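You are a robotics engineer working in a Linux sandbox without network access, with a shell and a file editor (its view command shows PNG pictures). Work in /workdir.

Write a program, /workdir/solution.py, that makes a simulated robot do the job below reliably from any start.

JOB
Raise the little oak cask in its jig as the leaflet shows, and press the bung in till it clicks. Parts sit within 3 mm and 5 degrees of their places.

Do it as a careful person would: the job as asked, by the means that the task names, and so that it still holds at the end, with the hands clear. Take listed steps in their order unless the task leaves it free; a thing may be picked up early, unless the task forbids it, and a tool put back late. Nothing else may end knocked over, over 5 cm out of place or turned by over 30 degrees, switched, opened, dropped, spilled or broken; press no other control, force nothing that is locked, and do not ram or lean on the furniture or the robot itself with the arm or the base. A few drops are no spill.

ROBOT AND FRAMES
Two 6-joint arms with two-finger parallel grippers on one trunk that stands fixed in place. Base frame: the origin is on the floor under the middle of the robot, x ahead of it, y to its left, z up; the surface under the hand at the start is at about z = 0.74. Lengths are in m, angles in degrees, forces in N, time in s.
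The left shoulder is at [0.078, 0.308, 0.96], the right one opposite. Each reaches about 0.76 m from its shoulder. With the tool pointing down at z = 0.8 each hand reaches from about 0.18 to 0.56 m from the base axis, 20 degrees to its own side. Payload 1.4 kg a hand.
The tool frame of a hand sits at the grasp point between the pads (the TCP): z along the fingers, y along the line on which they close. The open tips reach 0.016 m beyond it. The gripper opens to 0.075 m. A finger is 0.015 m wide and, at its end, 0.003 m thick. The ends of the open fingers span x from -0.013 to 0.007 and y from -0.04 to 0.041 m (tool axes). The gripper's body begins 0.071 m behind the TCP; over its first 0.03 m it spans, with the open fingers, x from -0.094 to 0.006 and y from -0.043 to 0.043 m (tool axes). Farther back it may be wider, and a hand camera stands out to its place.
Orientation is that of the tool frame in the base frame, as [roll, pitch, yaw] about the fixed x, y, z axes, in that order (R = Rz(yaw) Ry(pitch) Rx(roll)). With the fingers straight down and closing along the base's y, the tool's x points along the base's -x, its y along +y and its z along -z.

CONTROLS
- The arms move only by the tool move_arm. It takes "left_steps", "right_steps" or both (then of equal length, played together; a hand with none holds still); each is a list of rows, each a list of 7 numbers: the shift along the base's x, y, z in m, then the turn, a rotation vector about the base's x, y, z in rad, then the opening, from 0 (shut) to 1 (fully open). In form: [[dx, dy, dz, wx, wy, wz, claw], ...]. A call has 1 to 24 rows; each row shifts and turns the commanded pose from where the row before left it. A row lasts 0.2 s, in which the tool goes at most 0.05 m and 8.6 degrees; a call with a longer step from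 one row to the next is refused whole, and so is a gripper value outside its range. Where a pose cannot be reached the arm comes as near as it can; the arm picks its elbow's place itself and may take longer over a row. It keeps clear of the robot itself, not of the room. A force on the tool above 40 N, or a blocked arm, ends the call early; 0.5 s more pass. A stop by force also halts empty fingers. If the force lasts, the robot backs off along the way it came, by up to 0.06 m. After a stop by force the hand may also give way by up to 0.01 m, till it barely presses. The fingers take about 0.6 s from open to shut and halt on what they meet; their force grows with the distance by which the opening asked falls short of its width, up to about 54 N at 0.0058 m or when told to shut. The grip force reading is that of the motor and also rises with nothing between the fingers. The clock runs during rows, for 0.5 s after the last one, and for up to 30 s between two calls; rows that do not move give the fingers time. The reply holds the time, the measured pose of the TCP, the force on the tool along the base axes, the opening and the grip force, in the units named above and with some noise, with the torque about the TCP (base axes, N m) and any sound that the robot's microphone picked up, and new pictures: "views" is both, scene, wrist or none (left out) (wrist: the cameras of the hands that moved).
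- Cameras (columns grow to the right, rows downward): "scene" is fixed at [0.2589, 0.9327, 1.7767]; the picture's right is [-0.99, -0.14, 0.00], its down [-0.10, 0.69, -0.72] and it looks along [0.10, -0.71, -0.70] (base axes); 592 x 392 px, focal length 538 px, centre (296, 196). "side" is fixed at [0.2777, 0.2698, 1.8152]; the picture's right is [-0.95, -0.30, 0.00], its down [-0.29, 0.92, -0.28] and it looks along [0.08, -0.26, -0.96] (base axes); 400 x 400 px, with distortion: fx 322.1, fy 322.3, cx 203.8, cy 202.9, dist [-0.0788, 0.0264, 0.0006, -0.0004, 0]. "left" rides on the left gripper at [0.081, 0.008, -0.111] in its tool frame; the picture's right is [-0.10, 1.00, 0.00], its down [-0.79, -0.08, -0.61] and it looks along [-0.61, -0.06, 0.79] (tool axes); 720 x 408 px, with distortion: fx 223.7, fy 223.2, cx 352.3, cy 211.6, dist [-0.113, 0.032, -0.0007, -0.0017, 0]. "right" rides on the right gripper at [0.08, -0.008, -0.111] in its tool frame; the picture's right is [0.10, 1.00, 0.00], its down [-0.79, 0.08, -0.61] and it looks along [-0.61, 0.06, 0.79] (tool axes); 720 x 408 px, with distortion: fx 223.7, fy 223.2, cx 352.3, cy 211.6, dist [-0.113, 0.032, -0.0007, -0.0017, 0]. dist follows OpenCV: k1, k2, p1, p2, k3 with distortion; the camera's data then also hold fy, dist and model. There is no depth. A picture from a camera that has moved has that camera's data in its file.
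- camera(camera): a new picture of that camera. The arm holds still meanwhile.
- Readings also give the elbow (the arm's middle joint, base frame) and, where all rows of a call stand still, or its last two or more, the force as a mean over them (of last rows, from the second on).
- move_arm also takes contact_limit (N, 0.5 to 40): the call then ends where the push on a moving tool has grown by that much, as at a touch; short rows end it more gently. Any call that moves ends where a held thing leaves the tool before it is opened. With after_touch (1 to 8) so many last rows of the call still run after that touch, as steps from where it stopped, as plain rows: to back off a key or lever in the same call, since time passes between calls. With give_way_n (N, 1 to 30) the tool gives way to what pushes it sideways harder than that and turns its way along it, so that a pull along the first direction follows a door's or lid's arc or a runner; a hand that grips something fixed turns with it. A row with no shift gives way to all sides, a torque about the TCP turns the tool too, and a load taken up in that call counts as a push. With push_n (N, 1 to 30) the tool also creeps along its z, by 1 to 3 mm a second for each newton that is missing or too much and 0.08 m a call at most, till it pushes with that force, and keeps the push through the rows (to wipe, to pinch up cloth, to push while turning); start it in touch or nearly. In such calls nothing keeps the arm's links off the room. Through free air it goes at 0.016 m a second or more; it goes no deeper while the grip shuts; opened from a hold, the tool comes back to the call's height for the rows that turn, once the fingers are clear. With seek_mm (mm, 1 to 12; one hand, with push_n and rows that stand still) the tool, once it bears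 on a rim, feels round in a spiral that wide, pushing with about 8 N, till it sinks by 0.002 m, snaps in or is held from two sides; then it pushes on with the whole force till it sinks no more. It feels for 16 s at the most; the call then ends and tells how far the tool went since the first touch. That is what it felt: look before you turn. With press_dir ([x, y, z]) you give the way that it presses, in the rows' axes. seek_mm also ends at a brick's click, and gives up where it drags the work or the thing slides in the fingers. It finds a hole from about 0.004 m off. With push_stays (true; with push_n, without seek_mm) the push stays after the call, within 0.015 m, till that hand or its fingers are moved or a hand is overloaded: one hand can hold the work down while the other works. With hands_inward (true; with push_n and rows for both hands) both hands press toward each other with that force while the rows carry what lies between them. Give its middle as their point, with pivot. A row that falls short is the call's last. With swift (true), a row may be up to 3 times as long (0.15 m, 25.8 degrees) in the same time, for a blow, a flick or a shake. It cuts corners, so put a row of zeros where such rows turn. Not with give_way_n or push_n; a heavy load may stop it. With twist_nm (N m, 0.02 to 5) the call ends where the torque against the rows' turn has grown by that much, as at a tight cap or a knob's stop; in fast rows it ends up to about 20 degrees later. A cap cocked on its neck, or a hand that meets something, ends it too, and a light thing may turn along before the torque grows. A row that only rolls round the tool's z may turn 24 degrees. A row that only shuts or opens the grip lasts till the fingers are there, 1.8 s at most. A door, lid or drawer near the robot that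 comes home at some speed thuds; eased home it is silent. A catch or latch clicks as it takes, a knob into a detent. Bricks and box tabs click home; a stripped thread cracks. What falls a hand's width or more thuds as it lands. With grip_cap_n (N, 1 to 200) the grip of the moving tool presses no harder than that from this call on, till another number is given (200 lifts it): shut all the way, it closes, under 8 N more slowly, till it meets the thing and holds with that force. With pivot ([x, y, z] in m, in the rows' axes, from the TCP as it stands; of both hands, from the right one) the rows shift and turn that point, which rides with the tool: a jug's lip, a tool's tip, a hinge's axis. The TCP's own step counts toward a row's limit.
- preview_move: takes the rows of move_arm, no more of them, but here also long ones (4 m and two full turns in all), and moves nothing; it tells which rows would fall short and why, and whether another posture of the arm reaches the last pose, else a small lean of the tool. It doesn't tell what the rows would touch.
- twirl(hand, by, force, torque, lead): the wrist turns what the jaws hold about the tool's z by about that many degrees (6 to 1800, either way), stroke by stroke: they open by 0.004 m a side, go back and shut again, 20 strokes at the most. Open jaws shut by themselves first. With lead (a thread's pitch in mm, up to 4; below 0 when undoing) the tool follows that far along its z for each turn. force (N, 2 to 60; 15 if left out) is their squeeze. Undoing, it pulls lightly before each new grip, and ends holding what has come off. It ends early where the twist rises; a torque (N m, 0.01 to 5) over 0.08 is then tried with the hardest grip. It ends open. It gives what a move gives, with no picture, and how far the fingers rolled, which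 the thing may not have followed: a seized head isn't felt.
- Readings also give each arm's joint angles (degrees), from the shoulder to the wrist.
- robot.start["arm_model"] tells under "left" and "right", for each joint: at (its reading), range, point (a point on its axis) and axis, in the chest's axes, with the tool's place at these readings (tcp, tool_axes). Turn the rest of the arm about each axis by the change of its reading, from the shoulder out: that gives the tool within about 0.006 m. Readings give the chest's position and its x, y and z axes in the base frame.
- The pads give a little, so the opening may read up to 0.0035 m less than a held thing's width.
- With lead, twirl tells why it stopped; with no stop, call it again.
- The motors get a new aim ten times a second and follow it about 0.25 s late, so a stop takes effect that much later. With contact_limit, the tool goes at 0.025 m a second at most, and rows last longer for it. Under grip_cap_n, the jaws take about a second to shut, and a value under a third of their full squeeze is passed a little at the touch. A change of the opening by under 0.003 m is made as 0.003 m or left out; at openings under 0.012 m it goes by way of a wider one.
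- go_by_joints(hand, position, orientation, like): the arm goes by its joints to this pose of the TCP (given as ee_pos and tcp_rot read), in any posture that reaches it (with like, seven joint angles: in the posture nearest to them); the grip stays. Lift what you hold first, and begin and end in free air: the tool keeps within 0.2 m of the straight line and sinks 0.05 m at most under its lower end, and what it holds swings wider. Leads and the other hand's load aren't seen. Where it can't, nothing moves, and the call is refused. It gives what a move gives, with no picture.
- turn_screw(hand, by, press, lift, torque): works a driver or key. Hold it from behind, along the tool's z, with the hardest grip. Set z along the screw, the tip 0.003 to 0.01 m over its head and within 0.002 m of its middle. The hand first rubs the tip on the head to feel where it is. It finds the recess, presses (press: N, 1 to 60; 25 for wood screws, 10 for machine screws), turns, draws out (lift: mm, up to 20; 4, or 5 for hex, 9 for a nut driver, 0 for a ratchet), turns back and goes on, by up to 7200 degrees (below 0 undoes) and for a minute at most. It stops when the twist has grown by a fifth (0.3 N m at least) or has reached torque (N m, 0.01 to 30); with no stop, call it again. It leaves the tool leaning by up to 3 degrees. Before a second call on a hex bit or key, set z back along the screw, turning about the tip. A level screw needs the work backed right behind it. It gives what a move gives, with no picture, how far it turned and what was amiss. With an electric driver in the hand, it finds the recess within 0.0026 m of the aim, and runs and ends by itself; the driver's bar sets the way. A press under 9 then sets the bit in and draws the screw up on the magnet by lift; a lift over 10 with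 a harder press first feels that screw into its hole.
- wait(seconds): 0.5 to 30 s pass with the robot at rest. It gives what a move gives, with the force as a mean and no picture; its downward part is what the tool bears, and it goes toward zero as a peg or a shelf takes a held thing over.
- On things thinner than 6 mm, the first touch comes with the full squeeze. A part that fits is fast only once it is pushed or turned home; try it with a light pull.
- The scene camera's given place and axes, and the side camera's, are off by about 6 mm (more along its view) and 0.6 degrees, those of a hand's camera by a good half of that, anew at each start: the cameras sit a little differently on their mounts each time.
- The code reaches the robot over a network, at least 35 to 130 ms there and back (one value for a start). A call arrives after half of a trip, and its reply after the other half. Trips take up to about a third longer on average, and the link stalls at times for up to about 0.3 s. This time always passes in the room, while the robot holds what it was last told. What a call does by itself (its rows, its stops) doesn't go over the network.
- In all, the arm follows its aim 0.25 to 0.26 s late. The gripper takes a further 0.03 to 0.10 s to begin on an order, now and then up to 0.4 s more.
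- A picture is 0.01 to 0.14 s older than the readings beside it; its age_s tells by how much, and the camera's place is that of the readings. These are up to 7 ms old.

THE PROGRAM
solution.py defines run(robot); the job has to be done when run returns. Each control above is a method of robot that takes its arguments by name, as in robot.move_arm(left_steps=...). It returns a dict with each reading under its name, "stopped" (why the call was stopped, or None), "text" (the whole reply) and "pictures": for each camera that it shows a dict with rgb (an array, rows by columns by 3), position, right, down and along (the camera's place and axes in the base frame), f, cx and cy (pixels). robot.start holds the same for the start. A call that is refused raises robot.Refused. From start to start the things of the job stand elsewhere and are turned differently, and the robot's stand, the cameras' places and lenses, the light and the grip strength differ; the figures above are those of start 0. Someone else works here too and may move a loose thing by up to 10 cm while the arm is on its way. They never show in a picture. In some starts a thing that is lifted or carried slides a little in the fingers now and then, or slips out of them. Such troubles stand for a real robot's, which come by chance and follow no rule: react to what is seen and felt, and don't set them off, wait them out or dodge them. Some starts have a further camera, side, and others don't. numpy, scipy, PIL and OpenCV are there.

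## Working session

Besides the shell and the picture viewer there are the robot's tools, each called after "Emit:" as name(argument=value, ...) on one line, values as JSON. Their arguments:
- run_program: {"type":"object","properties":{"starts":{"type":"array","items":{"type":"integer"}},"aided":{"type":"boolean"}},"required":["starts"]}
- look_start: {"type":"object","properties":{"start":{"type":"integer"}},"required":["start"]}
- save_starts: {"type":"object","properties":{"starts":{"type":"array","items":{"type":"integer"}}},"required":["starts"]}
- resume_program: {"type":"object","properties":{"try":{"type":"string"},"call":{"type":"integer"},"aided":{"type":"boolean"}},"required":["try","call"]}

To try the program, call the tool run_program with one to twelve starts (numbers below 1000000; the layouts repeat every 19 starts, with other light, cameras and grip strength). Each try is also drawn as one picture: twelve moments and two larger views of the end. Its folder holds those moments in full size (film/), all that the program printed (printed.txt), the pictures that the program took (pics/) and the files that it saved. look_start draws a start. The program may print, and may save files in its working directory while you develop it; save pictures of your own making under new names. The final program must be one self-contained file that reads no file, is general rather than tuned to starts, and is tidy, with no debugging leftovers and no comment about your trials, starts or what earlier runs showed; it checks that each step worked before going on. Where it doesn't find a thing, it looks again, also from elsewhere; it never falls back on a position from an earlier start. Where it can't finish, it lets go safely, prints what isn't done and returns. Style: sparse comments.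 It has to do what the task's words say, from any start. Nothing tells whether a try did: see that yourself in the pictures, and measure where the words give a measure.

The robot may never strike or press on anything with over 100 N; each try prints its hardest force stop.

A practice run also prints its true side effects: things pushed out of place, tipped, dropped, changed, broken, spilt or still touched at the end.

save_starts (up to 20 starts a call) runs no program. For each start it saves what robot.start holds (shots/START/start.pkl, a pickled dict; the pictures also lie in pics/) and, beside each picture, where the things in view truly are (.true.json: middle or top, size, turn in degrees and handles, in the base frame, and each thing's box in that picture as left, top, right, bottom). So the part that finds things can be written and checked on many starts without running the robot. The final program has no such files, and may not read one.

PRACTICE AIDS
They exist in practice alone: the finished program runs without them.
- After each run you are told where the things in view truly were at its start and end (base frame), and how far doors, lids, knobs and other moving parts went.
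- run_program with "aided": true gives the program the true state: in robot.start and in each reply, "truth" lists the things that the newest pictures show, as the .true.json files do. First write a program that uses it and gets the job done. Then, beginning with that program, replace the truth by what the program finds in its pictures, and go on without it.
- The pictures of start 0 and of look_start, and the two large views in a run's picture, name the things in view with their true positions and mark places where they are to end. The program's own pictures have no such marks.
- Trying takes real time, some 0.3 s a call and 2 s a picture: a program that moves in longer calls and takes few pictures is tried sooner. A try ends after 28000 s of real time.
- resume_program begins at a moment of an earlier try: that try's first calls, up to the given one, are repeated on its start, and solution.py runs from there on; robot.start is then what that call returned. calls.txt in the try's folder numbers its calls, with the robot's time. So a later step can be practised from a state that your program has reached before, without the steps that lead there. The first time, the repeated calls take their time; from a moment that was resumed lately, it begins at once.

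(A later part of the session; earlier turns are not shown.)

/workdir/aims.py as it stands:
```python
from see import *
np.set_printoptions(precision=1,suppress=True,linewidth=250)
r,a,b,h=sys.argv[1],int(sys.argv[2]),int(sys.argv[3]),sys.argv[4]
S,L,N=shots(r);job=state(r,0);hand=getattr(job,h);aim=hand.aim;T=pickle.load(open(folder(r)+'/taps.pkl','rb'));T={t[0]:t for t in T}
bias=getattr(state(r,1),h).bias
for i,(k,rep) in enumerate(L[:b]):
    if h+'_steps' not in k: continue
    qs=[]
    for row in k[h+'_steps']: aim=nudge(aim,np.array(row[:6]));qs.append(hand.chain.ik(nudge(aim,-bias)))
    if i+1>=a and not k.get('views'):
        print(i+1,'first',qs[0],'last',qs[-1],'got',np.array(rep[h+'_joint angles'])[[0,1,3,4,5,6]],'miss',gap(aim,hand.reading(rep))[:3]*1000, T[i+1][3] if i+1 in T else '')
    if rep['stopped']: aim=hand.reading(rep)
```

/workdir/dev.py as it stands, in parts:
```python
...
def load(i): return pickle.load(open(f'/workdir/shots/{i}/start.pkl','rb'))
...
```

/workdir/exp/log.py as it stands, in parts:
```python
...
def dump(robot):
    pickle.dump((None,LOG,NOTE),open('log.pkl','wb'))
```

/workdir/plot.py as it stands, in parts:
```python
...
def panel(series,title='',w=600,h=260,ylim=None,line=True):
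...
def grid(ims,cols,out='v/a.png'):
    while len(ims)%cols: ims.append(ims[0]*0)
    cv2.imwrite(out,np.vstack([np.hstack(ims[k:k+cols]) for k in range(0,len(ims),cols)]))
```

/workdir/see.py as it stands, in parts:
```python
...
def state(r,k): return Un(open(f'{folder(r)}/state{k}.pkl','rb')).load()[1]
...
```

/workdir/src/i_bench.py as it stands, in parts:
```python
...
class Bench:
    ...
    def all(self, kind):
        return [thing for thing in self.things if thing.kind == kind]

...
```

```bash
cd /workdir && export OMP_NUM_THREADS=1 && python3 aims.py 021_start7 100 224 right | cut -c1-230; sed -n 1,30p runs/021_start7/notes.txt
```

```text
192 first [-25.1  -0.1  93.5  71.2  89.3  -3.4] last [  6.8  31.3  63.7  57.4  65.9 -23.8] got [  6.4  31.2  64.2  57.7  67.4 -22.1] miss [-2.2 -6.8 -3.5] 
193 first [  9.8  34.3  60.9  56.1  63.7 -25.7] last [ 32.8  56.8  39.6  46.2  47.  -40.3] got [ 32.1  56.5  39.1  47.3  48.1 -39.1] miss [ 3.7 -7.9  2.8] 
195 first [ 32.2  54.2  39.8  46.1  47.  -39.7] last [ 32.6  53.6  47.8  39.8  46.5 -39.9] got [ 32.   55.5  47.8  39.7  47.4 -39.1] miss [  4.5  -6.4 -20.1] 
197 first [ 31.5  56.9  48.5  38.6  46.3 -39.1] last [ 31.3  57.9  51.2  35.8  46.1 -39.1] got [ 31.1  56.6  49.7  35.2  46.  -39. ] miss [ 8.7  3.5 23.5] 
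199 first [ 32.   59.6  49.4  38.9  47.9 -39. ] last [ 32.   56.4  49.4  36.1  46.  -39. ] got [ 31.5  56.5  49.6  35.3  45.9 -39. ] miss [ 4.6 -2.9 -0.9] [0.1 0.3 0.  1.  0.1 0. ]
200 first [ 32.   59.8  49.3  39.   48.  -39. ] last [ 32.   56.4  49.3  36.2  46.  -39. ] got [ 31.5  55.9  51.   33.9  45.5 -38.8] miss [ 4.3 -3.1 -0.9] [0.1 0.3 0.  1.  0.1 0. ]
201 first [ 32.1  59.4  50.7  37.9  47.9 -38.8] last [ 32.1  55.9  50.7  34.9  45.7 -38.8] got [ 31.4  55.7  51.5  33.3  45.4 -38.7] miss [ 6.3 -4.2 -0.7] [0.1 0.3 0.  1.  0.1 0. ]
202 first [ 32.2  59.3  51.2  37.5  48.  -38.7] last [ 32.2  55.7  51.2  34.3  45.6 -38.7] got [ 31.5  55.8  51.4  33.5  45.5 -38.6] miss [ 5.7 -4.5 -0.9] [0.1 0.2 0.  1.  0.1 0. ]
203 first [ 32.2  57.4  51.4  35.9  46.9 -38.7] last [ 32.2  55.7  51.1  34.4  45.6 -38.6] got [ 31.5  55.8  51.5  33.4  45.5 -38.3] miss [ 5.8 -4.8 -1. ] [0.1 0.2 0.  1.  0.1 0. ]
204 first [ 32.2  57.5  51.4  36.   46.9 -38.5] last [ 32.3  55.7  51.2  34.3  45.6 -38.3] got [ 31.5  56.   51.1  33.5  45.4 -38.1] miss [ 7.2 -4.8 -0.4] [0.1 0.2 0.  1.  0.1 0. ]
205 first [ 32.3  57.5  51.2  36.   46.9 -39. ] last [ 32.3  55.8  50.8  34.4  45.6 -38.3] got [ 31.4  56.   51.2  33.5  45.4 -38.2] miss [ 6.7 -5.7 -2.4] [ 0.1  0.3  0.   1.   0.1 -0. ]
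207 first [ 31.5  59.7  50.9  37.8  43.5 -39.7] last [ 31.5  55.8  50.9  34.4  45.2 -38.4] got [ 31.   57.1  50.5  34.9  44.9 -38.3] miss [  0.8  -4.3 -12.1] [ 0.   0.3  0.   1.  -0.1 -0. ]
208 first [ 31.   56.7  50.2  39.   43.  -39.9] last [ 31.   56.7  50.2  35.8  44.6 -38.5] got [ 30.6  57.2  50.4  36.   44.6 -38.5] miss [ 1.1 -4.2 -6.4] [ 0.   0.   0.   1.  -0.2 -0.1]
209 first [ 32.2  56.7  50.1  39.1  47.7 -40.2] last [ 32.2  56.7  50.1  36.4  44.9 -38.8] got [ 31.1  57.1  50.4  35.8  45.2 -38.6] miss [ 8.1 -8.8 -5.7] [ 0.5  0.   0.   0.5  0.3 -0.3]
210 first [ 32.4  56.7  50.1  39.5  45.  -40.4] last [ 32.4  56.7  50.1  36.4  45.  -38.9] got [ 31.4  57.2  50.4  35.9  45.2 -38.7] miss [ 7.3 -8.5 -6.5] [ 0.3  0.   0.   0.7  0.  -0.2]
211 first [ 31.4  56.7  50.1  39.3  42.6 -40.3] last [ 31.4  56.7  50.1  36.4  44.4 -38.8] got [ 31.   57.1  50.2  36.4  44.6 -38.7] miss [ 2.  -3.5 -4.9] [ 0.   0.   0.   0.6 -0.4 -0.1]
212 first [ 32.5  56.7  49.9  39.7  48.5 -40.7] last [ 32.5  56.7  49.9  36.8  45.4 -39. ] got [ 31.5  57.2  50.1  36.6  45.7 -38.9] miss [ 7.  -8.6 -5.8] [ 0.2  0.   0.   0.6  0.8 -0.3]
213 first [ 32.6  56.7  49.8  39.8  48.2 -40.7] last [ 32.6  56.7  49.8  37.   45.8 -39. ] got [ 31.7  57.1  50.1  36.7  45.9 -38.9] miss [ 6.1 -7.9 -6.2] [ 0.2  0.   0.   0.5  0.3 -0.2]
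215 first [ 31.7  56.7  49.7  39.8  43.8 -40.5] last [ 31.7  56.7  49.7  37.   45.4 -38.9] got [ 31.4  57.1  49.8  36.7  45.7 -38.8] miss [ 2.9 -3.  -5.3] [ 0.   0.   0.   0.4 -0.1 -0.1]
216 first [ 31.4  56.7  49.5  40.4  45.5 -40.7] last [ 31.4  56.7  49.5  37.3  45.5 -38.9] got [ 31.3  57.1  49.1  37.5  45.7 -38.9] miss [ 1.1 -0.4 -2.2] [ 0.   0.   0.   0.7  0.  -0.1]
217 first [ 32.8  60.6  48.8  41.   48.9 -40.9] last [ 32.8  57.   48.8  38.   46.2 -39.1] got [ 32.3  58.5  48.8  38.   46.5 -39. ] miss [  1.9  -5.1 -16. ] [ 0.2  0.4  0.   0.7  0.5 -0.2]
218 first [ 31.3  53.6  48.5  41.   48.8 -40.9] last [ 31.3  57.1  48.5  38.3  46.5 -39.1] got [ 31.2  58.3  47.4  38.5  46.8 -39. ] miss [ 2.4 -0.2 -6.1] [-0.3 -0.8  0.   0.4  0.2 -0.1]
219 first [ 31.2  57.8  47.1  42.1  42.7 -40.8] last [ 31.2  57.8  47.1  39.1  45.2 -39. ] got [ 31.2  58.3  46.9  39.5  45.5 -39. ] miss [-0.2 -1.3 -4. ] [ 0.   0.   0.   0.7 -1.2 -0.1]
220 first [ 32.6  57.8  46.6  43.   49.2 -41.5] last [ 32.6  57.8  46.6  40.1  46.4 -39.4] got [ 32.   58.3  46.7  40.1  46.8 -39.2] miss [ 4.4 -6.3 -6.5] [ 0.3  0.   0.   0.7  0.9 -0.4]
222 first [ 32.   57.8  46.4  40.   46.6 -39.2] last [ 32.   57.8  46.4  40.   46.6 -39.2] got [ 31.7  58.3  46.7  39.9  46.8 -39.2] miss [ 1.4 -3.2 -6.5] 
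223 first [ 32.   57.8  46.4  40.   46.6 -39.2] last [ 32.   57.8  46.4  40.   46.6 -39.2] got [ 31.7  58.3  47.   39.2  46.7 -38.9] miss [ 1.6 -2.2 -7.3] 
224 first [ 32.   57.8  46.4  40.   46.6 -39.2] last [ 32.   57.8  46.4  40.   46.6 -39.2] got [ 31.7  58.3  47.   39.3  46.7 -38.9] miss [ 1.5 -2.3 -7.3] 
0 STEP 0 () 1
14 STEP 1 ('foot hoop',) 21
14 plan 0.01643 left small hoop [417.5 176.4] lean 30 [  -0.   -0. -120.]
23 grip small hoop [ 1.4 -0.   1.1 -0.   0.1  0. ] 0.0006
25 held small hoop 0.9498 336 0.0006 [  53.4   -3.4   24.  -110.3  110.6   30.6]
25 way [0.] [  -0.   -0. -160.] [  -0.   -0. -160.] [  -0.   -0. -160.] [58.3 55.2 50.5]
28 held small hoop 0.9721 339 0.0006 [  53.7   -3.5   24.1 -110.3  110.7   30.9]
32 stair 48 [-0.8 -1.3 -0.2 -0.1  0.5  0.5] 0.9557
41 stair 17 [ 0.9  0.1  1.3 -0.1 -0.  -0.2] 0.9231
45 stair 3 [-0.1  0.4  1.2 -0.   0.  -0.1] 0.9418
49 let go small hoop 0.9201 310 [ 0.  -0.1  0.1  0.1  0.  -0.3]
49 STEP 2 ('bottom',) 29
49 plan 0.06924 right bottom [438.1  57.7] lean 35 [0. 0. 0.]
63 grip bottom [-1.6 -0.  -0.5  0.  -0.   0. ] 0.063
65 held bottom 0.9374 235 0.063 [ -5.   -0.2  38.9  -0.3 144.8   0.7]
65 way [0.] [0. 0. 0.] [0. 0. 0.] [0. 0. 0.] [83.1 82.1 80.8]
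67 held bottom 0.968 231 0.063 [ -4.9  -0.2  38.9  -0.8 144.7   0.8]
71 stair 14 [-0.5  1.4  0.1  0.3  0.1 -0. ] 0.9605
80 stair 3 [-0.1 -0.1  0.   0.4  0.2 -0.8] 0.9538
84 let go bottom 0.9624 233 [-0.4  0.1  0.  -0.   0.  -0. ]
84 STEP 3 ('waist hoop',) 38
84 plan 0.02065 left large hoop [395.8 322.4] lean 30 [  -0.   -0. -100.]
94 grip large hoop [-0.   0.   1.4  0.   0.2  0. ] 0.0006
95 setback stopped in row 7 (left hand): the held thing left the tool; the commanded pose is now the measured one
98 dropped large hoop [396.7 321.5 780.5] [394.9 322.8 740.2]
100 plan 0.02068 left large hoop [391.8 322.1] lean 30 [  -0.   -0. -100.]
109 grip large hoop [ 0.9  0.  -1.1  0.   0.1 -0. ] 0.0006
111 held large hoop 0.9555 396 0.0006 [  58.1   -3.7   21.3 -111.2  109.8   30. ]
111 way [0.] [  -0.   -0. -160.] [  -0.   -0. -160.] [  -0.   -0. -160.] [55.3 53.1 50.4]
114 held large hoop 0.9685 388 0.0006 [  58.    -3.9   21.4 -110.8  109.9   30. ]
```

```bash
cd /workdir && export OMP_NUM_THREADS=1 && python3 - <<'E'
from see import *
np.set_printoptions(precision=1,suppress=True,linewidth=250)
for f in sorted(glob.glob('runs/021*')):
    T=pickle.load(open(f+'/taps.pkl','rb'));print(f,len(T))
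    for n,h,q,c,dq,dm in T:
        if abs(dm[2]-c[2])>1.3: print('  ',n,h[0],q,c,dm)
E
cat tapstat.py; python3 tapstat.py 021
```

```text
runs/021_start1 288
runs/021_start2 301
   252 r [ 41.4  51.5  51.9  46.3 139.9  59. ] [0.  0.8 0.  0.  0.2 1.2] [ 0.   1.4 -1.6  1.1  0.4  1.6]
   707 r [33.7 46.  51.5 53.7 87.1 -7.7] [0.  0.4 0.  0.4 0.  0.7] [-0.1  1.6 -2.6  1.5  0.   0.4]
   708 r [33.6 47.4 48.9 55.1 87.1 -7.5] [0.  0.3 0.  0.9 0.  0.7] [-0.   1.4 -2.5  2.  -0.   0.8]
   709 r [33.6 48.8 46.4 57.2 87.1 -6.7] [0.  0.2 0.  0.7 0.  0. ] [-0.   1.4 -3.5  2.4  0.  -0.1]
   710 r [33.6 50.2 42.9 59.6 87.1 -6.8] [0.  0.6 0.  0.9 0.1 0.3] [ 0.1  0.5 -1.4  1.2  0.3  0.1]
   713 r [33.6 50.7 41.4 61.1 87.2 -6.7] [0.  0.8 0.  0.2 0.4 0. ] [-0.   1.9 -1.5  0.7  0.3 -0. ]
   714 r [33.6 52.7 39.9 61.8 87.5 -6.7] [0.  0.2 0.  0.6 0.2 0. ] [ 0.1  0.6 -2.9  1.7  0.2  0. ]
runs/021_start3 34
runs/021_start5 195
runs/021_start7 105
   200 r [ 31.3  56.5  49.6  35.3  46.  -38.9] [0.1 0.3 0.  1.  0.1 0. ] [-0.  -0.6  1.4 -1.4 -0.4  0.2]
   218 r [ 32.1  58.4  48.8  38.   46.4 -38.9] [-0.3 -0.8  0.   0.4  0.2 -0.1] [-1.1 -0.2 -1.4  0.5  0.3 -0. ]
   233 r [ 40.2  54.   47.2  49.5 138.8  61.7] [ 0.   0.3  0.   0.  -0.1  0. ] [-0.2  1.9 -2.4  0.9  0.1 -0. ]
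   235 r [ 40.1  55.8  44.4  52.2 138.9  61.6] [ 0.  -0.2  0.   0.  -0.1  1.5] [-0.1  0.  -2.2  0.8 -0.   1.3]
   236 r [ 40.1  55.8  42.2  53.  138.9  62.9] [ 0.   0.7  0.   0.7 -0.1  0. ] [ 0.   2.4 -2.4  1.7 -0.1  0.3]
   237 r [ 40.1  58.3  39.8  54.7 138.8  63.2] [ 0.  -0.4  0.   0.6  0.1  0. ] [-0.1  0.1 -3.7  2.1  0.6 -0. ]
   238 r [ 40.1  58.3  36.1  56.8 139.2  63.2] [ 0.   0.8  0.   0.7 -0.3  0. ] [-0.1  2.9 -5.2  2.8 -0.1 -0.1]
   239 r [ 40.   61.2  30.9  59.6 139.1  63.1] [ 0.   0.6  0.   1.  -0.3  0. ] [  0.    5.2 -10.6   6.1  -0.    0.1]
   241 r [ 40.   66.5  20.2  65.7 139.1  63.2] [ 0.   0.8  0.   1.  -1.   0. ] [-0.   4.1 -4.5  3.8 -1.   0. ]
   243 r [ 40.   70.5  15.7  69.5 138.3  63.2] [ 0.  -0.8  0.   0.   0.   1.1] [ 0.  -3.1  5.6 -2.3  0.4  0.5]
   244 r [ 40.   67.6  21.3  67.2 138.5  63.7] [ 0.  -0.4  0.   0.   0.1  1.5] [-0.1 -3.5  5.9 -4.8  0.4  0.8]
   246 r [ 40.   63.6  27.   62.4 138.6  64. ] [ 0.   0.4  0.   0.8 -0.4  0. ] [-0.  -1.9  3.5 -2.1 -0.5 -0.6]
   247 r [ 39.9  61.8  30.5  60.3 138.2  63.4] [ 0.   0.5  0.   0.6 -0.1  0. ] [-0.  -2.2  4.2 -2.9 -0.3 -0.7]
   249 r [ 39.9  59.6  34.7  57.4 137.9  62.7] [0.  0.6 0.  0.9 0.2 0. ] [ 0.  -0.1  1.5 -1.3  0.6 -0.2]
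   250 r [ 39.9  59.5  36.2  56.1 138.2  62.5] [ 0.   0.   0.   1.  -0.2  0. ] [-0.  -0.1 -1.6  0.9 -0.1 -0.6]
   251 r [ 39.9  59.4  34.6  57.  138.2  61.9] [ 0.   0.7  0.   1.  -0.3  0. ] [ 0.  -0.2 -5.3  1.6 -0.3 -0.7]
   252 r [ 39.9  59.2  29.3  58.6 138.   61.2] [ 0.   0.6  0.9  0.4 -0.1  0. ] [ -0.1   3.9 -11.5   2.9  -0.6  -0.2]
   253 r [ 39.8  63.   17.8  61.4 137.4  61. ] [0.  0.4 0.8 1.  0.  0. ] [-0.1  2.  -0.9  1.4  0.3 -0.8]
   269 r [ 40.3  54.8  45.4  46.7 141.1  65.3] [ 0.   0.2  0.8  1.  -0.2 -0.2] [-0.3 -0.2  2.3 -3.  -1.  -1. ]
runs/021_start9 297
   671 r [33.3 47.  50.9 53.8 87.2 -5.9] [-0.1 -0.5  0.9 -0.8 -0.4  0.1] [-0.1 -1.1  2.6 -1.7 -0.7  0.1]
import pickle,sys,glob,numpy as np
np.set_printoptions(precision=2,suppress=True,linewidth=200)
T=[]
for r in sys.argv[1:]:
    for f in glob.glob(f'runs/{r}*/taps.pkl'): T+=pickle.load(open(f,'rb'))
C=np.array([t[3] for t in T]);Q=np.array([t[4] for t in T]);print(len(T))
if len(T)<20:
    for t in T: print(t[0],t[1],t[3],t[4])
for j in range(6):
    for lo,hi in (0,0),(1e-6,.15),(.15,.3),(.3,.6),(.6,2):
        m=(abs(C[:,j])>=lo)&(abs(C[:,j])<=hi)
        if m.sum():
            s=np.where(C[m,j]==0,1,np.sign(C[m,j]));e=(Q[m,j]-C[m,j])*s
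            print('J',j+1,lo,hi,'n',m.sum(),'mean err %.2f sd %.2f max %.2f'%(e.mean(),e.std(),abs(e).max()))
1220
J 1 0 0 n 1130 mean err -0.00 sd 0.04 max 0.41
J 1 1e-06 0.15 n 33 mean err -0.02 sd 0.08 max 0.22
J 1 0.15 0.3 n 32 mean err 0.02 sd 0.13 max 0.47
J 1 0.3 0.6 n 23 mean err 0.01 sd 0.15 max 0.43
J 1 0.6 2 n 2 mean err 0.01 sd 0.00 max 0.01
J 2 0 0 n 454 mean err -0.01 sd 0.05 max 0.47
J 2 1e-06 0.15 n 123 mean err 0.03 sd 0.15 max 0.62
J 2 0.15 0.3 n 307 mean err 0.04 sd 0.29 max 1.59
J 2 0.3 0.6 n 206 mean err 0.05 sd 0.62 max 4.63
J 2 0.6 2 n 130 mean err 0.07 sd 0.54 max 3.26
J 3 0 0 n 1151 mean err 0.01 sd 0.60 max 10.62
J 3 1e-06 0.15 n 6 mean err -0.02 sd 0.13 max 0.22
J 3 0.15 0.3 n 9 mean err 0.13 sd 0.30 max 0.68
J 3 0.3 0.6 n 30 mean err 0.05 sd 0.49 max 1.08
J 3 0.6 2 n 24 mean err -0.36 sd 2.63 max 12.39
J 4 0 0 n 684 mean err -0.01 sd 0.24 max 4.82
J 4 1e-06 0.15 n 41 mean err 0.05 sd 0.19 max 0.85
J 4 0.15 0.3 n 168 mean err 0.03 sd 0.24 max 1.05
J 4 0.3 0.6 n 227 mean err 0.03 sd 0.33 max 2.49
J 4 0.6 2 n 100 mean err -0.23 sd 1.25 max 5.07
J 5 0 0 n 487 mean err 0.00 sd 0.03 max 0.22
J 5 1e-06 0.15 n 208 mean err 0.02 sd 0.13 max 0.52
J 5 0.15 0.3 n 306 mean err -0.02 sd 0.16 max 0.98
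J 5 0.3 0.6 n 165 mean err -0.03 sd 0.16 max 0.42
J 5 0.6 2 n 54 mean err -0.01 sd 0.18 max 0.42
J 6 0 0 n 413 mean err -0.02 sd 0.11 max 0.84
J 6 1e-06 0.15 n 188 mean err 0.02 sd 0.12 max 0.68
J 6 0.15 0.3 n 215 mean err -0.00 sd 0.13 max 0.64
J 6 0.3 0.6 n 238 mean err -0.02 sd 0.12 max 0.44
J 6 0.6 2 n 166 mean err 0.00 sd 0.19 max 1.12
```

```bash
cd /workdir && export OMP_NUM_THREADS=1 && ls runs/010*/ runs/012*/ | head -40; python3 - <<'E'
import pickle,glob,re,collections
C=collections.Counter()
for f in glob.glob('runs/0*/*.pkl'):
    if 'state' in f or 'taps' in f: continue
    try: d=pickle.load(open(f,'rb'))
    except Exception as e: continue
    def walk(o,depth=0):
        if isinstance(o,dict):
            if 'text' in o and isinstance(o['text'],str):
                for l in o['text'].split('\n'): C[re.sub(r'[-\d.]+','#',l)[:260]]+=1
            elif depth<4:
                for v in o.values(): walk(v,depth+1)
        elif isinstance(o,(list,tuple)) and depth<4:
            for v in o: walk(v,depth+1)
    walk(d)
for k,v in C.most_common(60): print(v,k)
E
```

```text
runs/010_start3/:
calls.txt
film
film.png
log.pkl
pics
printed.txt
solution.py

runs/012_start3/:
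calls.txt
film
film.png
log.pkl
notes.txt
pics
printed.txt
solution.py
state0.pkl
state1.pkl
state2.pkl
2494 time_s: #
2494 left_ee_pos: [#, #, #]
2494 left_tcp_rot: [#, #, #]
2494 left_ft_force: [#, #, #]
2494 left_wrist_torque: [#, #, #]
2494 left_width: #
2494 left_grip_force: #
2494 left_joint angles: [#, #, #, #, #, #, #]
2494 left_elbow: [#, #, #]
2494 right_ee_pos: [#, #, #]
2494 right_tcp_rot: [#, #, #]
2494 right_ft_force: [#, #, #]
2494 right_wrist_torque: [#, #, #]
2494 right_width: #
2494 right_grip_force: #
2494 right_joint angles: [#, #, #, #, #, #, #]
2494 right_elbow: [#, #, #]
2494 chest position: [#, #, #]
2494 chest axes: [[#, #, #], [#, #, #], [#, #, #]]
2053 left_mean force: [#, #, #]
2053 right_mean force: [#, #, #]
1812 right joints allow a turn about the tool's z of: [#, #]
573 left joints allow a turn about the tool's z of: [#, #]
2 heard: thud
1 stopped in row # (right hand): the held thing left the tool; the commanded pose is now the measured one
1 heard: thud, thud, thud
1 stopped in row # (left hand): the held thing left the tool; the commanded pose is now the measured one
1 taken
```

```bash
cd /workdir && export OMP_NUM_THREADS=1 && python3 aims.py 021_start7 249 277 right | cut -c1-230; echo;  python3 aims.py 021_start2 696 722 right | cut -c1-230
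```

```text
249 first [ 39.7  63.1  34.3  60.8 140.3  62.6] last [ 39.7  59.8  34.3  58.3 138.4  62.6] got [ 39.7  59.4  36.2  56.1 138.3  62.4] miss [ 1.8  1.8 -3.9] [0.  0.6 0.  0.9 0.2 0. ]
250 first [ 39.7  59.   35.8  59.9 135.7  62.4] last [ 39.7  59.   35.8  57.1 138.2  62.4] got [ 39.7  59.3  34.6  57.  138.2  61.8] miss [2.6 1.5 3.6] [ 0.   0.   0.   1.  -0.2  0. ]
251 first [ 39.7  63.3  34.2  60.8 135.4  61.8] last [ 39.7  59.8  34.2  58.  138.   61.8] got [ 39.7  59.2  29.3  58.6 137.9  61.1] miss [ 7.2  6.3 33.9] [ 0.   0.7  0.   1.  -0.3  0. ]
252 first [ 39.7  63.1  32.3  61.1 135.7  61.1] last [ 39.7  59.5  29.8  58.9 138.   61.1] got [ 39.6  63.1  17.8  61.5 137.3  60.9] miss [11.5 11.2 30.2] [ 0.   0.6  0.9  0.4 -0.1  0. ]
253 first [ 39.7  66.5  22.   65.1 139.5  60.9] last [ 39.7  63.1  22.   62.4 137.7  60.9] got [ 39.6  65.1  16.9  62.9 137.6  60.1] miss [6.6 4.  9. ] [0.  0.4 0.8 1.  0.  0. ]
254 first [ 39.6  64.8  23.6  63.7 136.5  60.6] last [ 39.6  65.1  22.   63.8 137.5  60.1] got [ 39.4  66.1  17.6  64.  136.8  59.7] miss [ 6.4  5.4 14.1] [ 0.   0.4  0.8  1.  -0.1  0. ]
255 first [ 39.5  66.6  23.   65.1 136.2  60. ] last [ 39.4  66.1  22.   64.9 137.   59.7] got [ 39.3  65.4  19.4  63.1 136.9  59.5] miss [ 9.5  7.2 24.2] [ 0.   0.5  0.9  1.  -0.1  0. ]
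257 first [ 40.   63.4  22.   62.1 138.1  60.1] last [ 40.9  51.3  51.4  46.3 140.8  65.9] got [ 40.3  50.8  49.7  44.4 140.5  64.3] miss [10.4  2.5 17.5] 
259 first [ 40.3  54.3  52.9  47.5 137.6  64.3] last [ 40.3  51.1  50.2  45.2 140.1  64.3] got [ 40.   50.8  49.6  44.  139.7  63.8] miss [5.  1.8 7.6] [ 0.   0.6  0.9  0.7 -0.4  0. ]
260 first [ 40.2  52.5  51.9  46.2 138.8  64.1] last [ 40.   51.1  50.1  44.8 139.7  63.8] got [ 40.   50.8  49.5  43.6 139.6  63.5] miss [4.6 3.3 8.3] [ 0.   0.5  0.9  0.8 -0.2  0. ]
261 first [ 40.   52.5  51.9  45.9 138.6  63.7] last [ 40.   51.   50.   44.4 139.6  63.5] got [ 40.   50.8  50.5  42.5 139.6  63.3] miss [3.5 2.8 2.2] [ 0.   0.4  0.9  0.8 -0.2  0. ]
262 first [ 40.   52.4  52.4  45.3 138.5  63.5] last [ 40.   50.9  51.   43.4 139.6  63.3] got [ 40.   50.4  51.3  41.3 139.7  63. ] miss [4.8 3.1 6.7] [ 0.   0.3  0.9  0.9 -0.2  0. ]
263 first [ 40.   52.1  53.3  44.4 138.3  63.2] last [ 40.   50.4  51.8  42.3 139.6  63. ] got [ 40.   49.9  52.4  40.4 139.8  62.8] miss [3.3 2.4 4.8] [ 0.   0.2  0.9  1.  -0.3  0. ]
264 first [ 40.   51.7  54.2  43.5 138.2  63. ] last [ 40.   49.9  52.9  41.4 139.6  62.8] got [ 40.   49.9  54.1  38.9 138.4  62.2] miss [ 2.4  4.5 -4.5] [ 0.   0.2  0.9  1.  -0.3  0. ]
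265 first [ 40.   51.3  55.5  42.2 139.1  61.7] last [ 39.9  49.7  54.5  39.9 138.6  62.1] got [ 39.9  49.9  55.3  37.  138.4  61.4] miss [ 4.5  4.2 -2.2] [ 0.   0.1  0.8  1.   0.  -0.1]
267 first [ 40.5  51.2  54.   38.  139.7  62.1] last [ 41.1  59.1  42.8  53.6 142.7  66.8] got [ 40.4  54.8  45.4  46.6 141.2  65.3] miss [14.6  8.6 33. ] 
269 first [ 40.4  58.4  48.2  50.9 138.4  63.3] last [ 40.4  54.6  45.8  47.7 141.   65. ] got [ 40.2  54.7  47.7  43.7 140.2  64.3] miss [ 5.7  3.8 -6.9] [ 0.   0.2  0.8  1.  -0.2 -0.2]
270 first [ 40.2  54.3  49.7  48.1 138.3  62.8] last [ 40.2  54.3  47.6  44.7 140.4  64.1] got [ 40.1  54.2  48.4  42.  140.1  63.6] miss [5.2 3.6 0.2] [ 0.   0.   0.3  1.  -0.  -0.2]
271 first [ 40.1  53.8  50.1  46.4 138.3  62.3] last [ 40.1  53.8  48.3  43.  140.3  63.4] got [ 40.1  53.8  48.2  41.4 140.1  62.8] miss [3.7 3.6 3.7] [ 0.   0.   0.3  1.  -0.  -0.2]
272 first [ 40.1  53.3  50.4  45.8 138.2  61.8] last [ 40.1  53.3  48.2  42.4 140.3  62.7] got [ 40.1  53.7  48.1  41.2 139.9  62.3] miss [ 2.9  3.1 -1.1] [ 0.   0.   0.4  1.  -0.  -0.1]
273 first [ 40.1  53.3  50.5  45.6 138.1  61.5] last [ 40.1  53.3  48.2  42.2 140.1  62.3] got [ 40.   53.6  48.3  40.9 139.8  61.7] miss [ 2.5  2.4 -2.7] [ 0.   0.   0.5  1.  -0.  -0.1]
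274 first [ 40.   53.2  50.8  45.3 138.1  61. ] last [ 40.   53.2  48.4  41.9 140.   61.7] got [ 40.   53.6  48.3  40.4 139.5  61. ] miss [ 3.6  3.6 -1.5] [ 0.   0.   0.4  1.  -0.  -0. ]
275 first [ 40.   53.2  50.8  44.8 137.9  61. ] last [ 40.   53.2  48.3  41.4 139.7  61. ] got [ 39.7  53.6  48.3  39.1 139.4  60.2] miss [6.3 2.  0.2] [ 0.   0.   0.4  1.  -0.   0. ]
277 first [ 39.7  55.   47.   39.9 139.6  60.1] last [ 39.7  56.3  37.6  47.9 139.6  60.1] got [ 39.6  54.1  38.3  43.7 139.4  59.7] miss [ 7.9  6.7 27.4] 

696 first [33.5 45.9 51.1 54.  85.5 -5.1] last [33.5 45.9 51.1 54.  87.1 -6.8] got [33.4 46.2 51.7 53.9 87.1 -7. ] miss [-1.1 -1.8 -6. ] [ 0.   0.   0.   0.  -0.4  1. ]
697 first [34.2 42.3 54.1 51.3 89.7 -9.5] last [34.2 45.6 51.9 53.5 87.8 -7.6] got [33.9 45.7 52.2 53.4 87.8 -7.6] miss [ 1.  -2.8 -2.7] [ 0.2 -0.3  0.6 -0.4  0.5 -0.5]
698 first [33.9 48.9 51.7 53.4 89.5 -5.2] last [33.9 45.8 51.7 53.4 87.9 -6.8] got [33.8 46.3 52.2 53.6 88.1 -6.9] miss [-1.5 -2.6 -7.5] [0.  0.3 0.  0.  0.2 0.7]
699 first [33.8 42.5 51.7 53.6 85.9 -9.4] last [33.8 45.7 51.7 53.6 87.6 -7.5] got [33.7 46.2 52.1 53.6 87.7 -7.6] miss [-0.4 -2.3 -6.8] [ 0.  -0.1  0.   0.  -0.3 -0.5]
700 first [33.7 42.5 51.6 55.1 86.1 -7.6] last [33.7 45.7 51.6 53.7 87.6 -7.6] got [33.7 45.7 52.2 53.6 87.5 -7.6] miss [-1.9 -0.8 -2.8] [ 0.  -0.1  0.   0.1 -0.2  0. ]
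701 first [33.7 48.8 51.7 53.7 89.3 -9.2] last [33.7 45.8 51.7 53.7 87.8 -7.7] got [33.8 46.2 52.3 53.6 87.7 -7.8] miss [-2.1 -0.4 -6.3] [ 0.   0.3  0.   0.   0.1 -0.1]
702 first [33.8 45.8 51.8 53.6 89.5 -9.3] last [33.8 45.8 51.8 53.6 87.9 -7.9] got [33.8 46.2 52.2 53.6 87.9 -7.8] miss [-1.7 -0.4 -5.5] [ 0.   0.   0.   0.   0.2 -0.1]
704 first [33.8 45.8 51.7 53.6 85.5 -7.8] last [33.8 45.8 51.7 53.6 87.3 -7.8] got [33.8 46.2 52.2 53.6 87.5 -7.8] miss [-0.8 -1.9 -5.8] [ 0.   0.   0.   0.  -0.4  0. ]
705 first [33.8 42.5 51.7 53.7 85.5 -7.8] last [33.8 45.6 51.7 53.6 87.2 -7.8] got [33.7 46.1 52.3 53.6 87.4 -7.8] miss [-0.8 -2.1 -8. ] [ 0.  -0.1  0.   0.  -0.4  0. ]
706 first [33.7 42.4 51.8 53.6 85.1 -7.8] last [33.7 45.5 51.8 53.6 87.  -7.8] got [33.7 45.9 51.5 53.7 87.  -7.8] miss [ 1.1 -0.4 -1.3] [ 0.  -0.2  0.   0.  -0.4  0. ]
707 first [33.7 49.1 51.  55.9 87.  -5.4] last [33.7 46.  51.  54.1 87.  -7. ] got [33.6 47.5 48.9 55.2 87.  -7.4] miss [ 3.  1. -2.] [0.  0.4 0.  0.4 0.  0.7]
708 first [33.6 50.2 48.4 58.3 87.  -4.9] last [33.6 47.4 48.4 56.1 87.  -6.7] got [33.6 48.9 46.4 57.2 87.  -6.6] miss [ 1.6  0.8 -3.3] [0.  0.3 0.  0.9 0.  0.7]
709 first [33.6 51.4 45.9 59.9 87.  -6.6] last [33.6 48.7 45.9 58.  87.  -6.6] got [33.6 50.3 42.9 59.6 87.  -6.7] miss [2.4 1.3 0.4] [0.  0.2 0.  0.7 0.  0. ]
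710 first [33.6 53.2 42.4 62.6 88.9 -5. ] last [33.6 50.5 42.4 60.6 87.3 -6.4] got [33.6 50.8 41.5 60.8 87.3 -6.6] miss [1.2 1.4 1.8] [0.  0.6 0.  0.9 0.1 0.3]
713 first [33.6 54.1 40.9 62.6 89.3 -6.6] last [33.6 51.3 40.9 61.3 87.6 -6.6] got [33.6 52.7 39.9 61.8 87.6 -6.6] miss [ 0.7 -0.1 -8.8] [0.  0.8 0.  0.2 0.4 0. ]
714 first [33.6 55.2 39.4 64.1 89.3 -6.6] last [33.6 52.6 39.4 62.4 87.8 -6.6] got [33.6 53.4 37.  63.5 87.8 -6.6] miss [1.9 1.9 5.3] [0.  0.2 0.  0.6 0.2 0. ]
715 first [33.6 55.8 39.9 63.6 89.4 -6.6] last [33.6 53.2 37.4 63.6 87.9 -6.6] got [33.7 54.7 37.4 63.8 87.9 -6.6] miss [ -1.9  -0.6 -13.5] [0.  0.2 0.9 0.  0.1 0. ]
717 first [33.7 49.9 40.4 60.8 87.9 -5.1] last [33.7 53.4 37.8 63.2 87.9 -6.5] got [33.8 54.4 37.4 63.6 87.9 -6.3] miss [-1.2  0.5 -6.9] [ 0.  -0.8  0.9 -0.7  0.   0.1]
720 first [33.8 54.  36.9 63.6 87.9 -6.3] last [33.8 54.  36.9 63.6 87.9 -6.3] got [33.8 54.4 37.3 63.6 87.9 -6.3] miss [-1.4 -0.3 -5.5] 
721 first [33.8 54.  36.9 63.6 87.9 -6.3] last [33.8 54.  36.9 63.6 87.9 -6.3] got [33.8 54.1 35.1 64.1 87.9 -6.3] miss [2.6 2.1 8.9] 
```

```bash
cd /workdir && cat dyn.py | head -60; cat d5.py | head -40
```

```text
# dataset of calls in joint space: python3 dyn.py runs...
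from see import *
def dataset(r):
    s=int(r.split('start')[1]);st=load(s%19) if s<19 else None
    S,L,N=pickle.load(open(f'runs/{r}/log.pkl','rb'));job=state(r,0);out=[]
    for h in job.left,job.right:
        for i,(k,rep) in enumerate(L):
            rows=k.get(h.name+'_steps')
            if rows is None: continue
            a0=h.chain.ik(nudge(h.aim,-h.bias));aims=[]
            for row in rows: h.aim=nudge(h.aim,np.array(row[:6]));aims.append(h.chain.ik(nudge(h.aim,-h.bias)))
            m0=h.motor;h.read(rep)
            if rep['stopped']: h.aim=h.reading(rep)
            out.append(dict(run=r,n=i+1,hand=h.name,a0=a0,aims=np.array(aims),m0=m0,m1=h.motor,tau=h.torque(h.motor),stopped=rep['stopped'],F=np.array(rep[h.name+'_ft_force']),mt=np.degrees(h.chain.jacobian(h.motor).T@np.r_[rep[h.name+'_ft_force'],rep[h.name+'_wrist_torque']]),w=h.width))
    return out
if __name__=='__main__':
    D=[]
    for f in sys.argv[1:]:
        for r in glob.glob(f'runs/{f}*'): D+=dataset(r[5:])
    pickle.dump(D,open('dyn.pkl','wb'));print(len(D))
from see import *
from plot import panel,grid
np.set_printoptions(precision=2,suppress=True,linewidth=200)
D=[d for d in pickle.load(open('dyn.pkl','rb')) if not d['stopped']];ims=[]
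job=state('020_start2',0);ch=job.left.chain;print(ch.length,ch.range)
def reach(q): return 1e3*np.sqrt(ch.length[0]**2+ch.length[1]**2+2*ch.length[0]*ch.length[1]*np.cos(np.radians(q[...,2]-13.75)))
L=[d for d in D if len(d['aims'])>=6 and abs(d['aims'][-1]-d['aims'][-3]).max()<1e-6 and abs(d['m1']-d['m0'])[1:4].min()>1]
S=np.array([np.sign(d['aims'][-4]-d['aims'][-5]) for d in L]);X=np.array([d['aims'][-1]-d['m1'] for d in L]);Q=np.array([d['m1'] for d in L]);TAU=np.array([d['tau'] for d in L])
R=[]
for j in 1,2,3:
    A=np.c_[S[:,j],S[:,j]*TAU[:,j],TAU[:,j]];k=np.linalg.lstsq(A,X[:,j],rcond=None)[0];R.append(X[:,j]-A@k)
R=np.array(R).T;u=np.array([-.5,1,-.5]);e=R@u/1.5;emm=e*(reach(Q+.5)-reach(Q-.5))
print('rest',(R-np.outer(e,u)).std(0),emm.std())
for r in '2','3':
    S_=[]
    for h in 'left','right':
        m=[i for i,d in enumerate(L) if d['run'].endswith('t'+r) and d['hand']==h];S_.append(([L[i]['n'] for i in m],emm[m]))
    ims.append(panel(S_,'radial mm over time',w=780,h=260,ylim=(-3,3)))
dr=np.array([-np.diff(reach(d['aims'][[-4,-5,-6]])) for d in L])
ims.append(panel([(dr[:,0].clip(-6,6),emm)],'vs last radial step',w=780,h=260,line=False,ylim=(-3,3)))
ims.append(panel([(Q[:,2],emm)],'vs q3',w=780,h=260,line=False,ylim=(-3,3)))
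ims.append(panel([(Q[:,1]+Q[:,2]+Q[:,3],emm)],'vs pitch',w=780,h=260,line=False,ylim=(-3,3)))
ims.append(panel([(Q[:,5],emm)],'vs q6',w=780,h=260,line=False,ylim=(-3,3)))
grid(ims,2)
```

```bash
cd /workdir && export OMP_NUM_THREADS=1 && python3 dyn.py 021 && cat > d7.py <<'E'
from see import *
from plot import panel,grid
np.set_printoptions(precision=2,suppress=True,linewidth=200)
D=[d for d in pickle.load(open('dyn.pkl','rb')) if not d['stopped']]
ch=state('021_start2',0).left.chain
def reach(q): return 1e3*np.sqrt(ch.length[0]**2+ch.length[1]**2+2*ch.length[0]*ch.length[1]*np.cos(np.radians(q[...,2]-13.75)))
L=[d for d in D if (len(d['aims'])==1 or abs(d['aims'][-1]-d['aims'][-2]).max()<1e-6) and np.isfinite(d['aims'][-1]).all()]
X=np.array([d['aims'][-1]-d['m1'] for d in L]);M=np.array([d['mt'] for d in L]);TAU=np.array([d['tau'] for d in L]);Q=np.array([d['m1'] for d in L])
R=[]
for j in range(6):
    A=np.c_[M[:,j],TAU[:,j]];w=np.ones(len(A))
    for it in range(5):
        k=np.linalg.lstsq(A*w[:,None],X[:,j]*w,rcond=None)[0];r=X[:,j]-A@k;w=1/np.sqrt(1+(r/.2)**2)
    print(j+1,k,r.std(),np.median(abs(r))*1.48);R.append(r)
R=np.array(R).T
for d,r in zip(L,R):
    d['r']=r
    if d['run']=='021_start7' and 222<d['n']<262 or d['run']=='021_start2' and 698<d['n']<722: print(d['n'],len(d['aims']),d['m1'],r,'%.1f'%(-r[2]*(reach(d['m1']+.5)-reach(d['m1']-.5))))
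pickle.dump(L,open('d7.pkl','wb'))
E
python3 d7.py
```

```text
3431
1 [-0.03  0.  ] 0.21118641835595753 0.09096505010665644
2 [-0.05 -0.03] 1.0253391044861633 0.31044811655100024
3 [-0.25 -0.07] 0.7872389547710339 0.4116417422909558
4 [ 0.03 -0.11] 0.9422384507127335 0.281467723636196
5 [-0.04 -0.93] 0.39240045753487646 0.12573501757540065
6 [-0.22 -4.59] 0.33160510828430434 0.12090211423635767
699 3 [33.69 46.19 52.11 53.62 87.72 -7.6 ] [ 0.13 -0.21 -0.09  0.05 -0.13  0.11] -0.1
700 3 [33.71 45.67 52.21 53.65 87.48 -7.62] [-0.01  0.37 -0.01  0.07  0.08  0.03] -0.0
701 3 [33.78 46.17 52.29 53.59 87.72 -7.79] [-0.07 -0.01  0.15  0.08  0.08  0.08] 0.2
702 3 [33.83 46.19 52.2  53.61 87.91 -7.81] [-0.05 -0.03 -0.01  0.05  0.04 -0.07] -0.0
703 1 [33.83 46.19 52.21 53.61 87.91 -7.81] [-0.05 -0.05  0.02  0.04  0.04 -0.07] 0.0
704 3 [33.78 46.2  52.2  53.61 87.52 -7.79] [ 0.04 -0.01  0.11  0.03 -0.24 -0.01] 0.2
705 3 [33.72 46.12 52.29 53.57 87.4  -7.82] [ 0.06 -0.15  0.19  0.06 -0.24  0.03] 0.3
706 3 [33.65 45.88 51.48 53.68 87.03 -7.82] [ 0.07  0.05  1.22 -0.1  -0.03  0.02] 1.8
707 3 [33.59 47.48 48.85 55.16 87.03 -7.39] [ 0.06 -1.07  2.73 -1.04 -0.    0.37] 3.7
708 3 [33.58 48.86 46.38 57.21 87.01 -6.63] [ 0.01 -1.05  2.9  -1.13  0.02 -0.01] 3.7
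709 3 [33.57 50.29 42.9  59.62 87.02 -6.7 ] [ 0.01 -1.18  3.89 -1.67 -0.01  0.08] 4.4
710 3 [33.63 50.81 41.51 60.8  87.27 -6.59] [-0.06  0.07  1.82 -0.3   0.03  0.16] 2.0
711 1 [33.62 50.83 41.41 61.09 87.28 -6.6 ] [-0.05  0.08  1.96 -0.59  0.02  0.17] 2.1
712 1 [33.61 50.82 41.4  61.09 87.29 -6.6 ] [-0.05  0.06  1.92 -0.59  0.02  0.17] 2.1
713 3 [33.57 52.75 39.93 61.81 87.62 -6.61] [ 0.04 -1.15  1.42 -0.5   0.04  0.01] 1.4
714 3 [33.62 53.37 37.   63.52 87.77 -6.61] [-0.06 -0.37  3.23 -1.14  0.01  0.01] 2.9
715 3 [33.69 54.71 37.42 63.82 87.92 -6.59] [-0.06 -1.06  0.73 -0.28 -0.02 -0.01] 0.7
716 1 [33.68 54.7  37.41 63.82 87.92 -6.6 ] [-0.07 -1.08  0.66 -0.27 -0.02 -0.01] 0.6
717 3 [33.78 54.4  37.38 63.58 87.9  -6.3 ] [-0.11 -0.64  0.8  -0.41  0.03 -0.21] 0.7
718 1 [33.78 54.4  37.38 63.58 87.9  -6.3 ] [-0.1  -0.64  0.82 -0.42  0.02 -0.2 ] 0.8
719 1 [33.77 54.37 37.48 63.5  87.91 -6.3 ] [-0.08 -0.57  0.91 -0.36  0.02 -0.18] 0.8
720 1 [33.82 54.42 37.31 63.6  87.89 -6.32] [-0.06 -0.09 -0.08 -0.02  0.02  0.01] -0.1
721 2 [33.8  54.1  35.11 64.12 87.91 -6.32] [-0.05  0.26  2.53 -0.59  0.01  0.02] 2.1
223 2 [ 31.74  58.29  47.01  39.23  46.7  -38.89] [ 0.3  -0.04 -0.09  0.87  0.11 -0.27] -0.1
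224 2 [ 31.73  58.28  46.99  39.3   46.72 -38.88] [ 0.29 -0.03 -0.08  0.81  0.1  -0.29] -0.1
225 8 [ 31.98  55.42  47.3   40.88  47.81 -37.99] [ 0.66 -1.54 -0.93  1.1   0.99 -0.08] -1.2
226 10 [ 32.01  54.02  43.41  45.02  48.67 -38.18] [ 0.89 -1.21 -2.45  2.68  0.72 -1.23] -2.8
227 1 [ 32.02  54.    43.4   45.01  48.68 -38.2 ] [ 0.89 -1.18 -2.37  2.68  0.71 -1.21] -2.7
229 15 [ 38.92  42.47  60.87  38.58 133.21  51.98] [ 0.71  0.61  0.69  0.67  0.59 -0.93] 1.2
230 1 [ 38.95  42.5   60.8   38.59 133.21  51.97] [ 0.69  0.58  0.74  0.66  0.6  -0.92] 1.3
231 10 [ 40.37  54.04  47.23  49.5  138.81  61.7 ] [ 0.6   0.2   2.16 -0.5   1.09  0.31] 2.8
232 1 [ 40.38  54.04  47.23  49.51 138.88  61.73] [ 0.59  0.2   2.22 -0.51  1.02  0.27] 2.9
233 3 [ 40.2   55.9   44.79  50.39 139.    61.7 ] [ 0.16 -1.55  2.66 -0.85 -0.44 -0.02] 3.2
234 3 [ 40.12  55.89  44.4   52.2  138.81  61.69] [ 0.07 -0.56  0.42 -0.87 -0.27 -0.02] 0.5
235 3 [ 40.01  55.9   42.19  52.99 138.78  63.01] [ 0.09 -0.37  2.54 -0.77 -0.08  0.09] 2.8
236 3 [ 40.02  58.33  39.8   54.68 138.71  63.3 ] [-0.03 -1.66  2.54 -0.96 -0.02 -0.35] 2.6
237 3 [ 39.95  58.38  36.09  56.79 139.29  63.28] [ 0.04 -0.59  3.98 -1.43 -0.31 -0.07] 3.5
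238 3 [ 39.89  61.31  30.91  59.62 139.23  63.21] [ 0.06 -2.08  5.35 -2.06 -0.44  0.02] 3.6
239 3 [ 39.9   66.51  20.3   65.69 139.23  63.3 ] [-0.02 -4.59 10.6  -4.99 -0.54 -0.13] 2.7
240 1 [ 39.89  66.53  20.23  65.72 139.23  63.29] [-0.01 -4.61 10.66 -5.02 -0.54 -0.11] 2.7
241 4 [ 39.89  70.6   15.71  69.53 138.19  63.29] [ 0.01 -3.16  6.35 -2.64 -0.13 -0.01] 0.5
242 3 [ 39.89  70.59  15.7   69.51 138.18  63.28] [-0.01 -0.87  6.33  0.19  0.01  1.11] 0.5
243 3 [ 39.91  67.5   21.3   67.21 138.6   63.81] [-0.04  2.27  0.95  2.46 -0.43  0.5 ] 0.3
244 4 [ 39.78  63.98  27.19  62.39 139.02  64.61] [ 0.15  3.21 -5.05  5.   -0.31  0.7 ] -2.7
245 3 [ 39.79  63.57  26.97  62.37 138.53  63.91] [ 0.02  0.43 -0.17  1.08 -0.3   0.72] -0.1
246 3 [ 39.77  61.69  30.48  60.28 138.07  63.31] [ 0.05  2.46 -3.77  3.14  0.05  0.61] -2.5
247 3 [ 39.72  59.53  34.72  57.4  137.76  62.62] [ 0.08  2.87 -4.52  3.68  0.19  0.72] -3.7
248 1 [ 39.71  59.52  34.71  57.4  137.76  62.61] [ 0.09  2.86 -4.6   3.7   0.18  0.74] -3.8
249 3 [ 39.72  59.4   36.19  56.08 138.31  62.39] [-0.    0.87 -1.48  2.32 -0.17  0.21] -1.3
250 3 [ 39.7   59.33  34.61  56.99 138.19  61.79] [ 0.02  0.13  1.76  0.2  -0.25  0.55] 1.4
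251 3 [ 39.71  59.16  29.27  58.58 137.9   61.12] [-0.03  1.08  5.57 -0.54 -0.11  0.6 ] 3.4
252 4 [ 39.65  63.09  17.78  61.48 137.3   60.89] [ 0.06 -3.17 12.3  -2.39  0.53  0.2 ] 1.9
253 3 [ 39.56  65.1   16.88  62.86 137.61  60.09] [ 0.11 -1.44  5.32 -0.22 -0.09  0.78] 0.7
254 4 [ 39.4   66.09  17.59  63.99 136.81  59.71] [ 0.16 -0.45  4.62  0.03  0.51  0.35] 0.7
255 4 [ 39.34  65.43  19.41  63.09 136.9   59.5 ] [ 0.07  1.16  2.56  2.05 -0.16  0.2 ] 0.6
256 1 [ 39.33  65.42  19.41  63.09 136.89  59.47] [ 0.07  1.22  2.7   2.04 -0.15  0.23] 0.6
257 11 [ 40.32  50.81  49.71  44.4  140.49  64.29] [0.54 0.85 1.91 1.97 0.13 1.6 ] 2.7
258 1 [ 40.32  50.81  49.7   44.4  140.49  64.29] [0.54 0.82 1.82 1.98 0.13 1.61] 2.5
259 4 [ 40.04  50.84  49.63  44.02 139.68  63.8 ] [0.27 0.72 1.25 1.22 0.2  0.42] 1.7
260 5 [ 39.99  50.83  49.5   43.59 139.61  63.49] [ 0.03  0.66  1.16  1.3  -0.13  0.26] 1.6
261 5 [ 39.99  50.82  50.51  42.51 139.59  63.3 ] [ 0.02  0.6  -0.06  2.01 -0.2   0.16] -0.1
```

```bash
cd /workdir && export OMP_NUM_THREADS=1 && python3 dyn.py 020 021 && cat > d8.py <<'E'
from see import *
from plot import panel,grid
np.set_printoptions(precision=2,suppress=True,linewidth=200)
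D=[d for d in pickle.load(open('dyn.pkl','rb')) if not d['stopped'] and np.isfinite(d['aims']).all()];ims=[]
job=state('021_start2',0);ch=job.left.chain
def reach(q): return 1e3*np.sqrt(ch.length[0]**2+ch.length[1]**2+2*ch.length[0]*ch.length[1]*np.cos(np.radians(q[...,2]-13.75)))
L=[d for d in D if len(d['aims'])>=6 and abs(d['aims'][-1]-d['aims'][-3]).max()<1e-6 and abs(d['m1']-d['m0'])[1:4].min()>1]
S=np.array([np.sign(d['aims'][-4]-d['aims'][-5]) for d in L]);X=np.array([d['aims'][-1]-d['m1'] for d in L]);Q=np.array([d['m1'] for d in L]);TAU=np.array([d['tau'] for d in L])
R=[]
for j in 1,2,3:
    A=np.c_[S[:,j],S[:,j]*TAU[:,j],TAU[:,j]];k=np.linalg.lstsq(A,X[:,j],rcond=None)[0];R.append(X[:,j]-A@k)
R=np.array(R).T;u=np.array([-.5,1,-.5]);e=R@u/1.5;emm=-e*(reach(Q+.5)-reach(Q-.5))
print(len(L),'rest',(R-np.outer(e,u)).std(0),emm.std())
for j in 0,1,2,3,4,5: ims.append(panel([(Q[:,j],emm)],'vs q%d'%(j+1),w=700,h=240,line=False,ylim=(-4,4)))
dr=np.array([-np.diff(reach(d['aims'][[-4,-5,-6]])) for d in L])
ims.append(panel([(dr[:,0].clip(-6,6),emm)],'vs last radial step',w=700,h=240,line=False,ylim=(-4,4)))
ims.append(panel([(np.array([d['n'] for d in L]),emm)],'vs n',w=700,h=240,line=False,ylim=(-4,4)))
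grid(ims,2)
E
python3 d8.py
```

```text
5399
692 rest [0.2  0.2  0.33] 0.98139212957279
```

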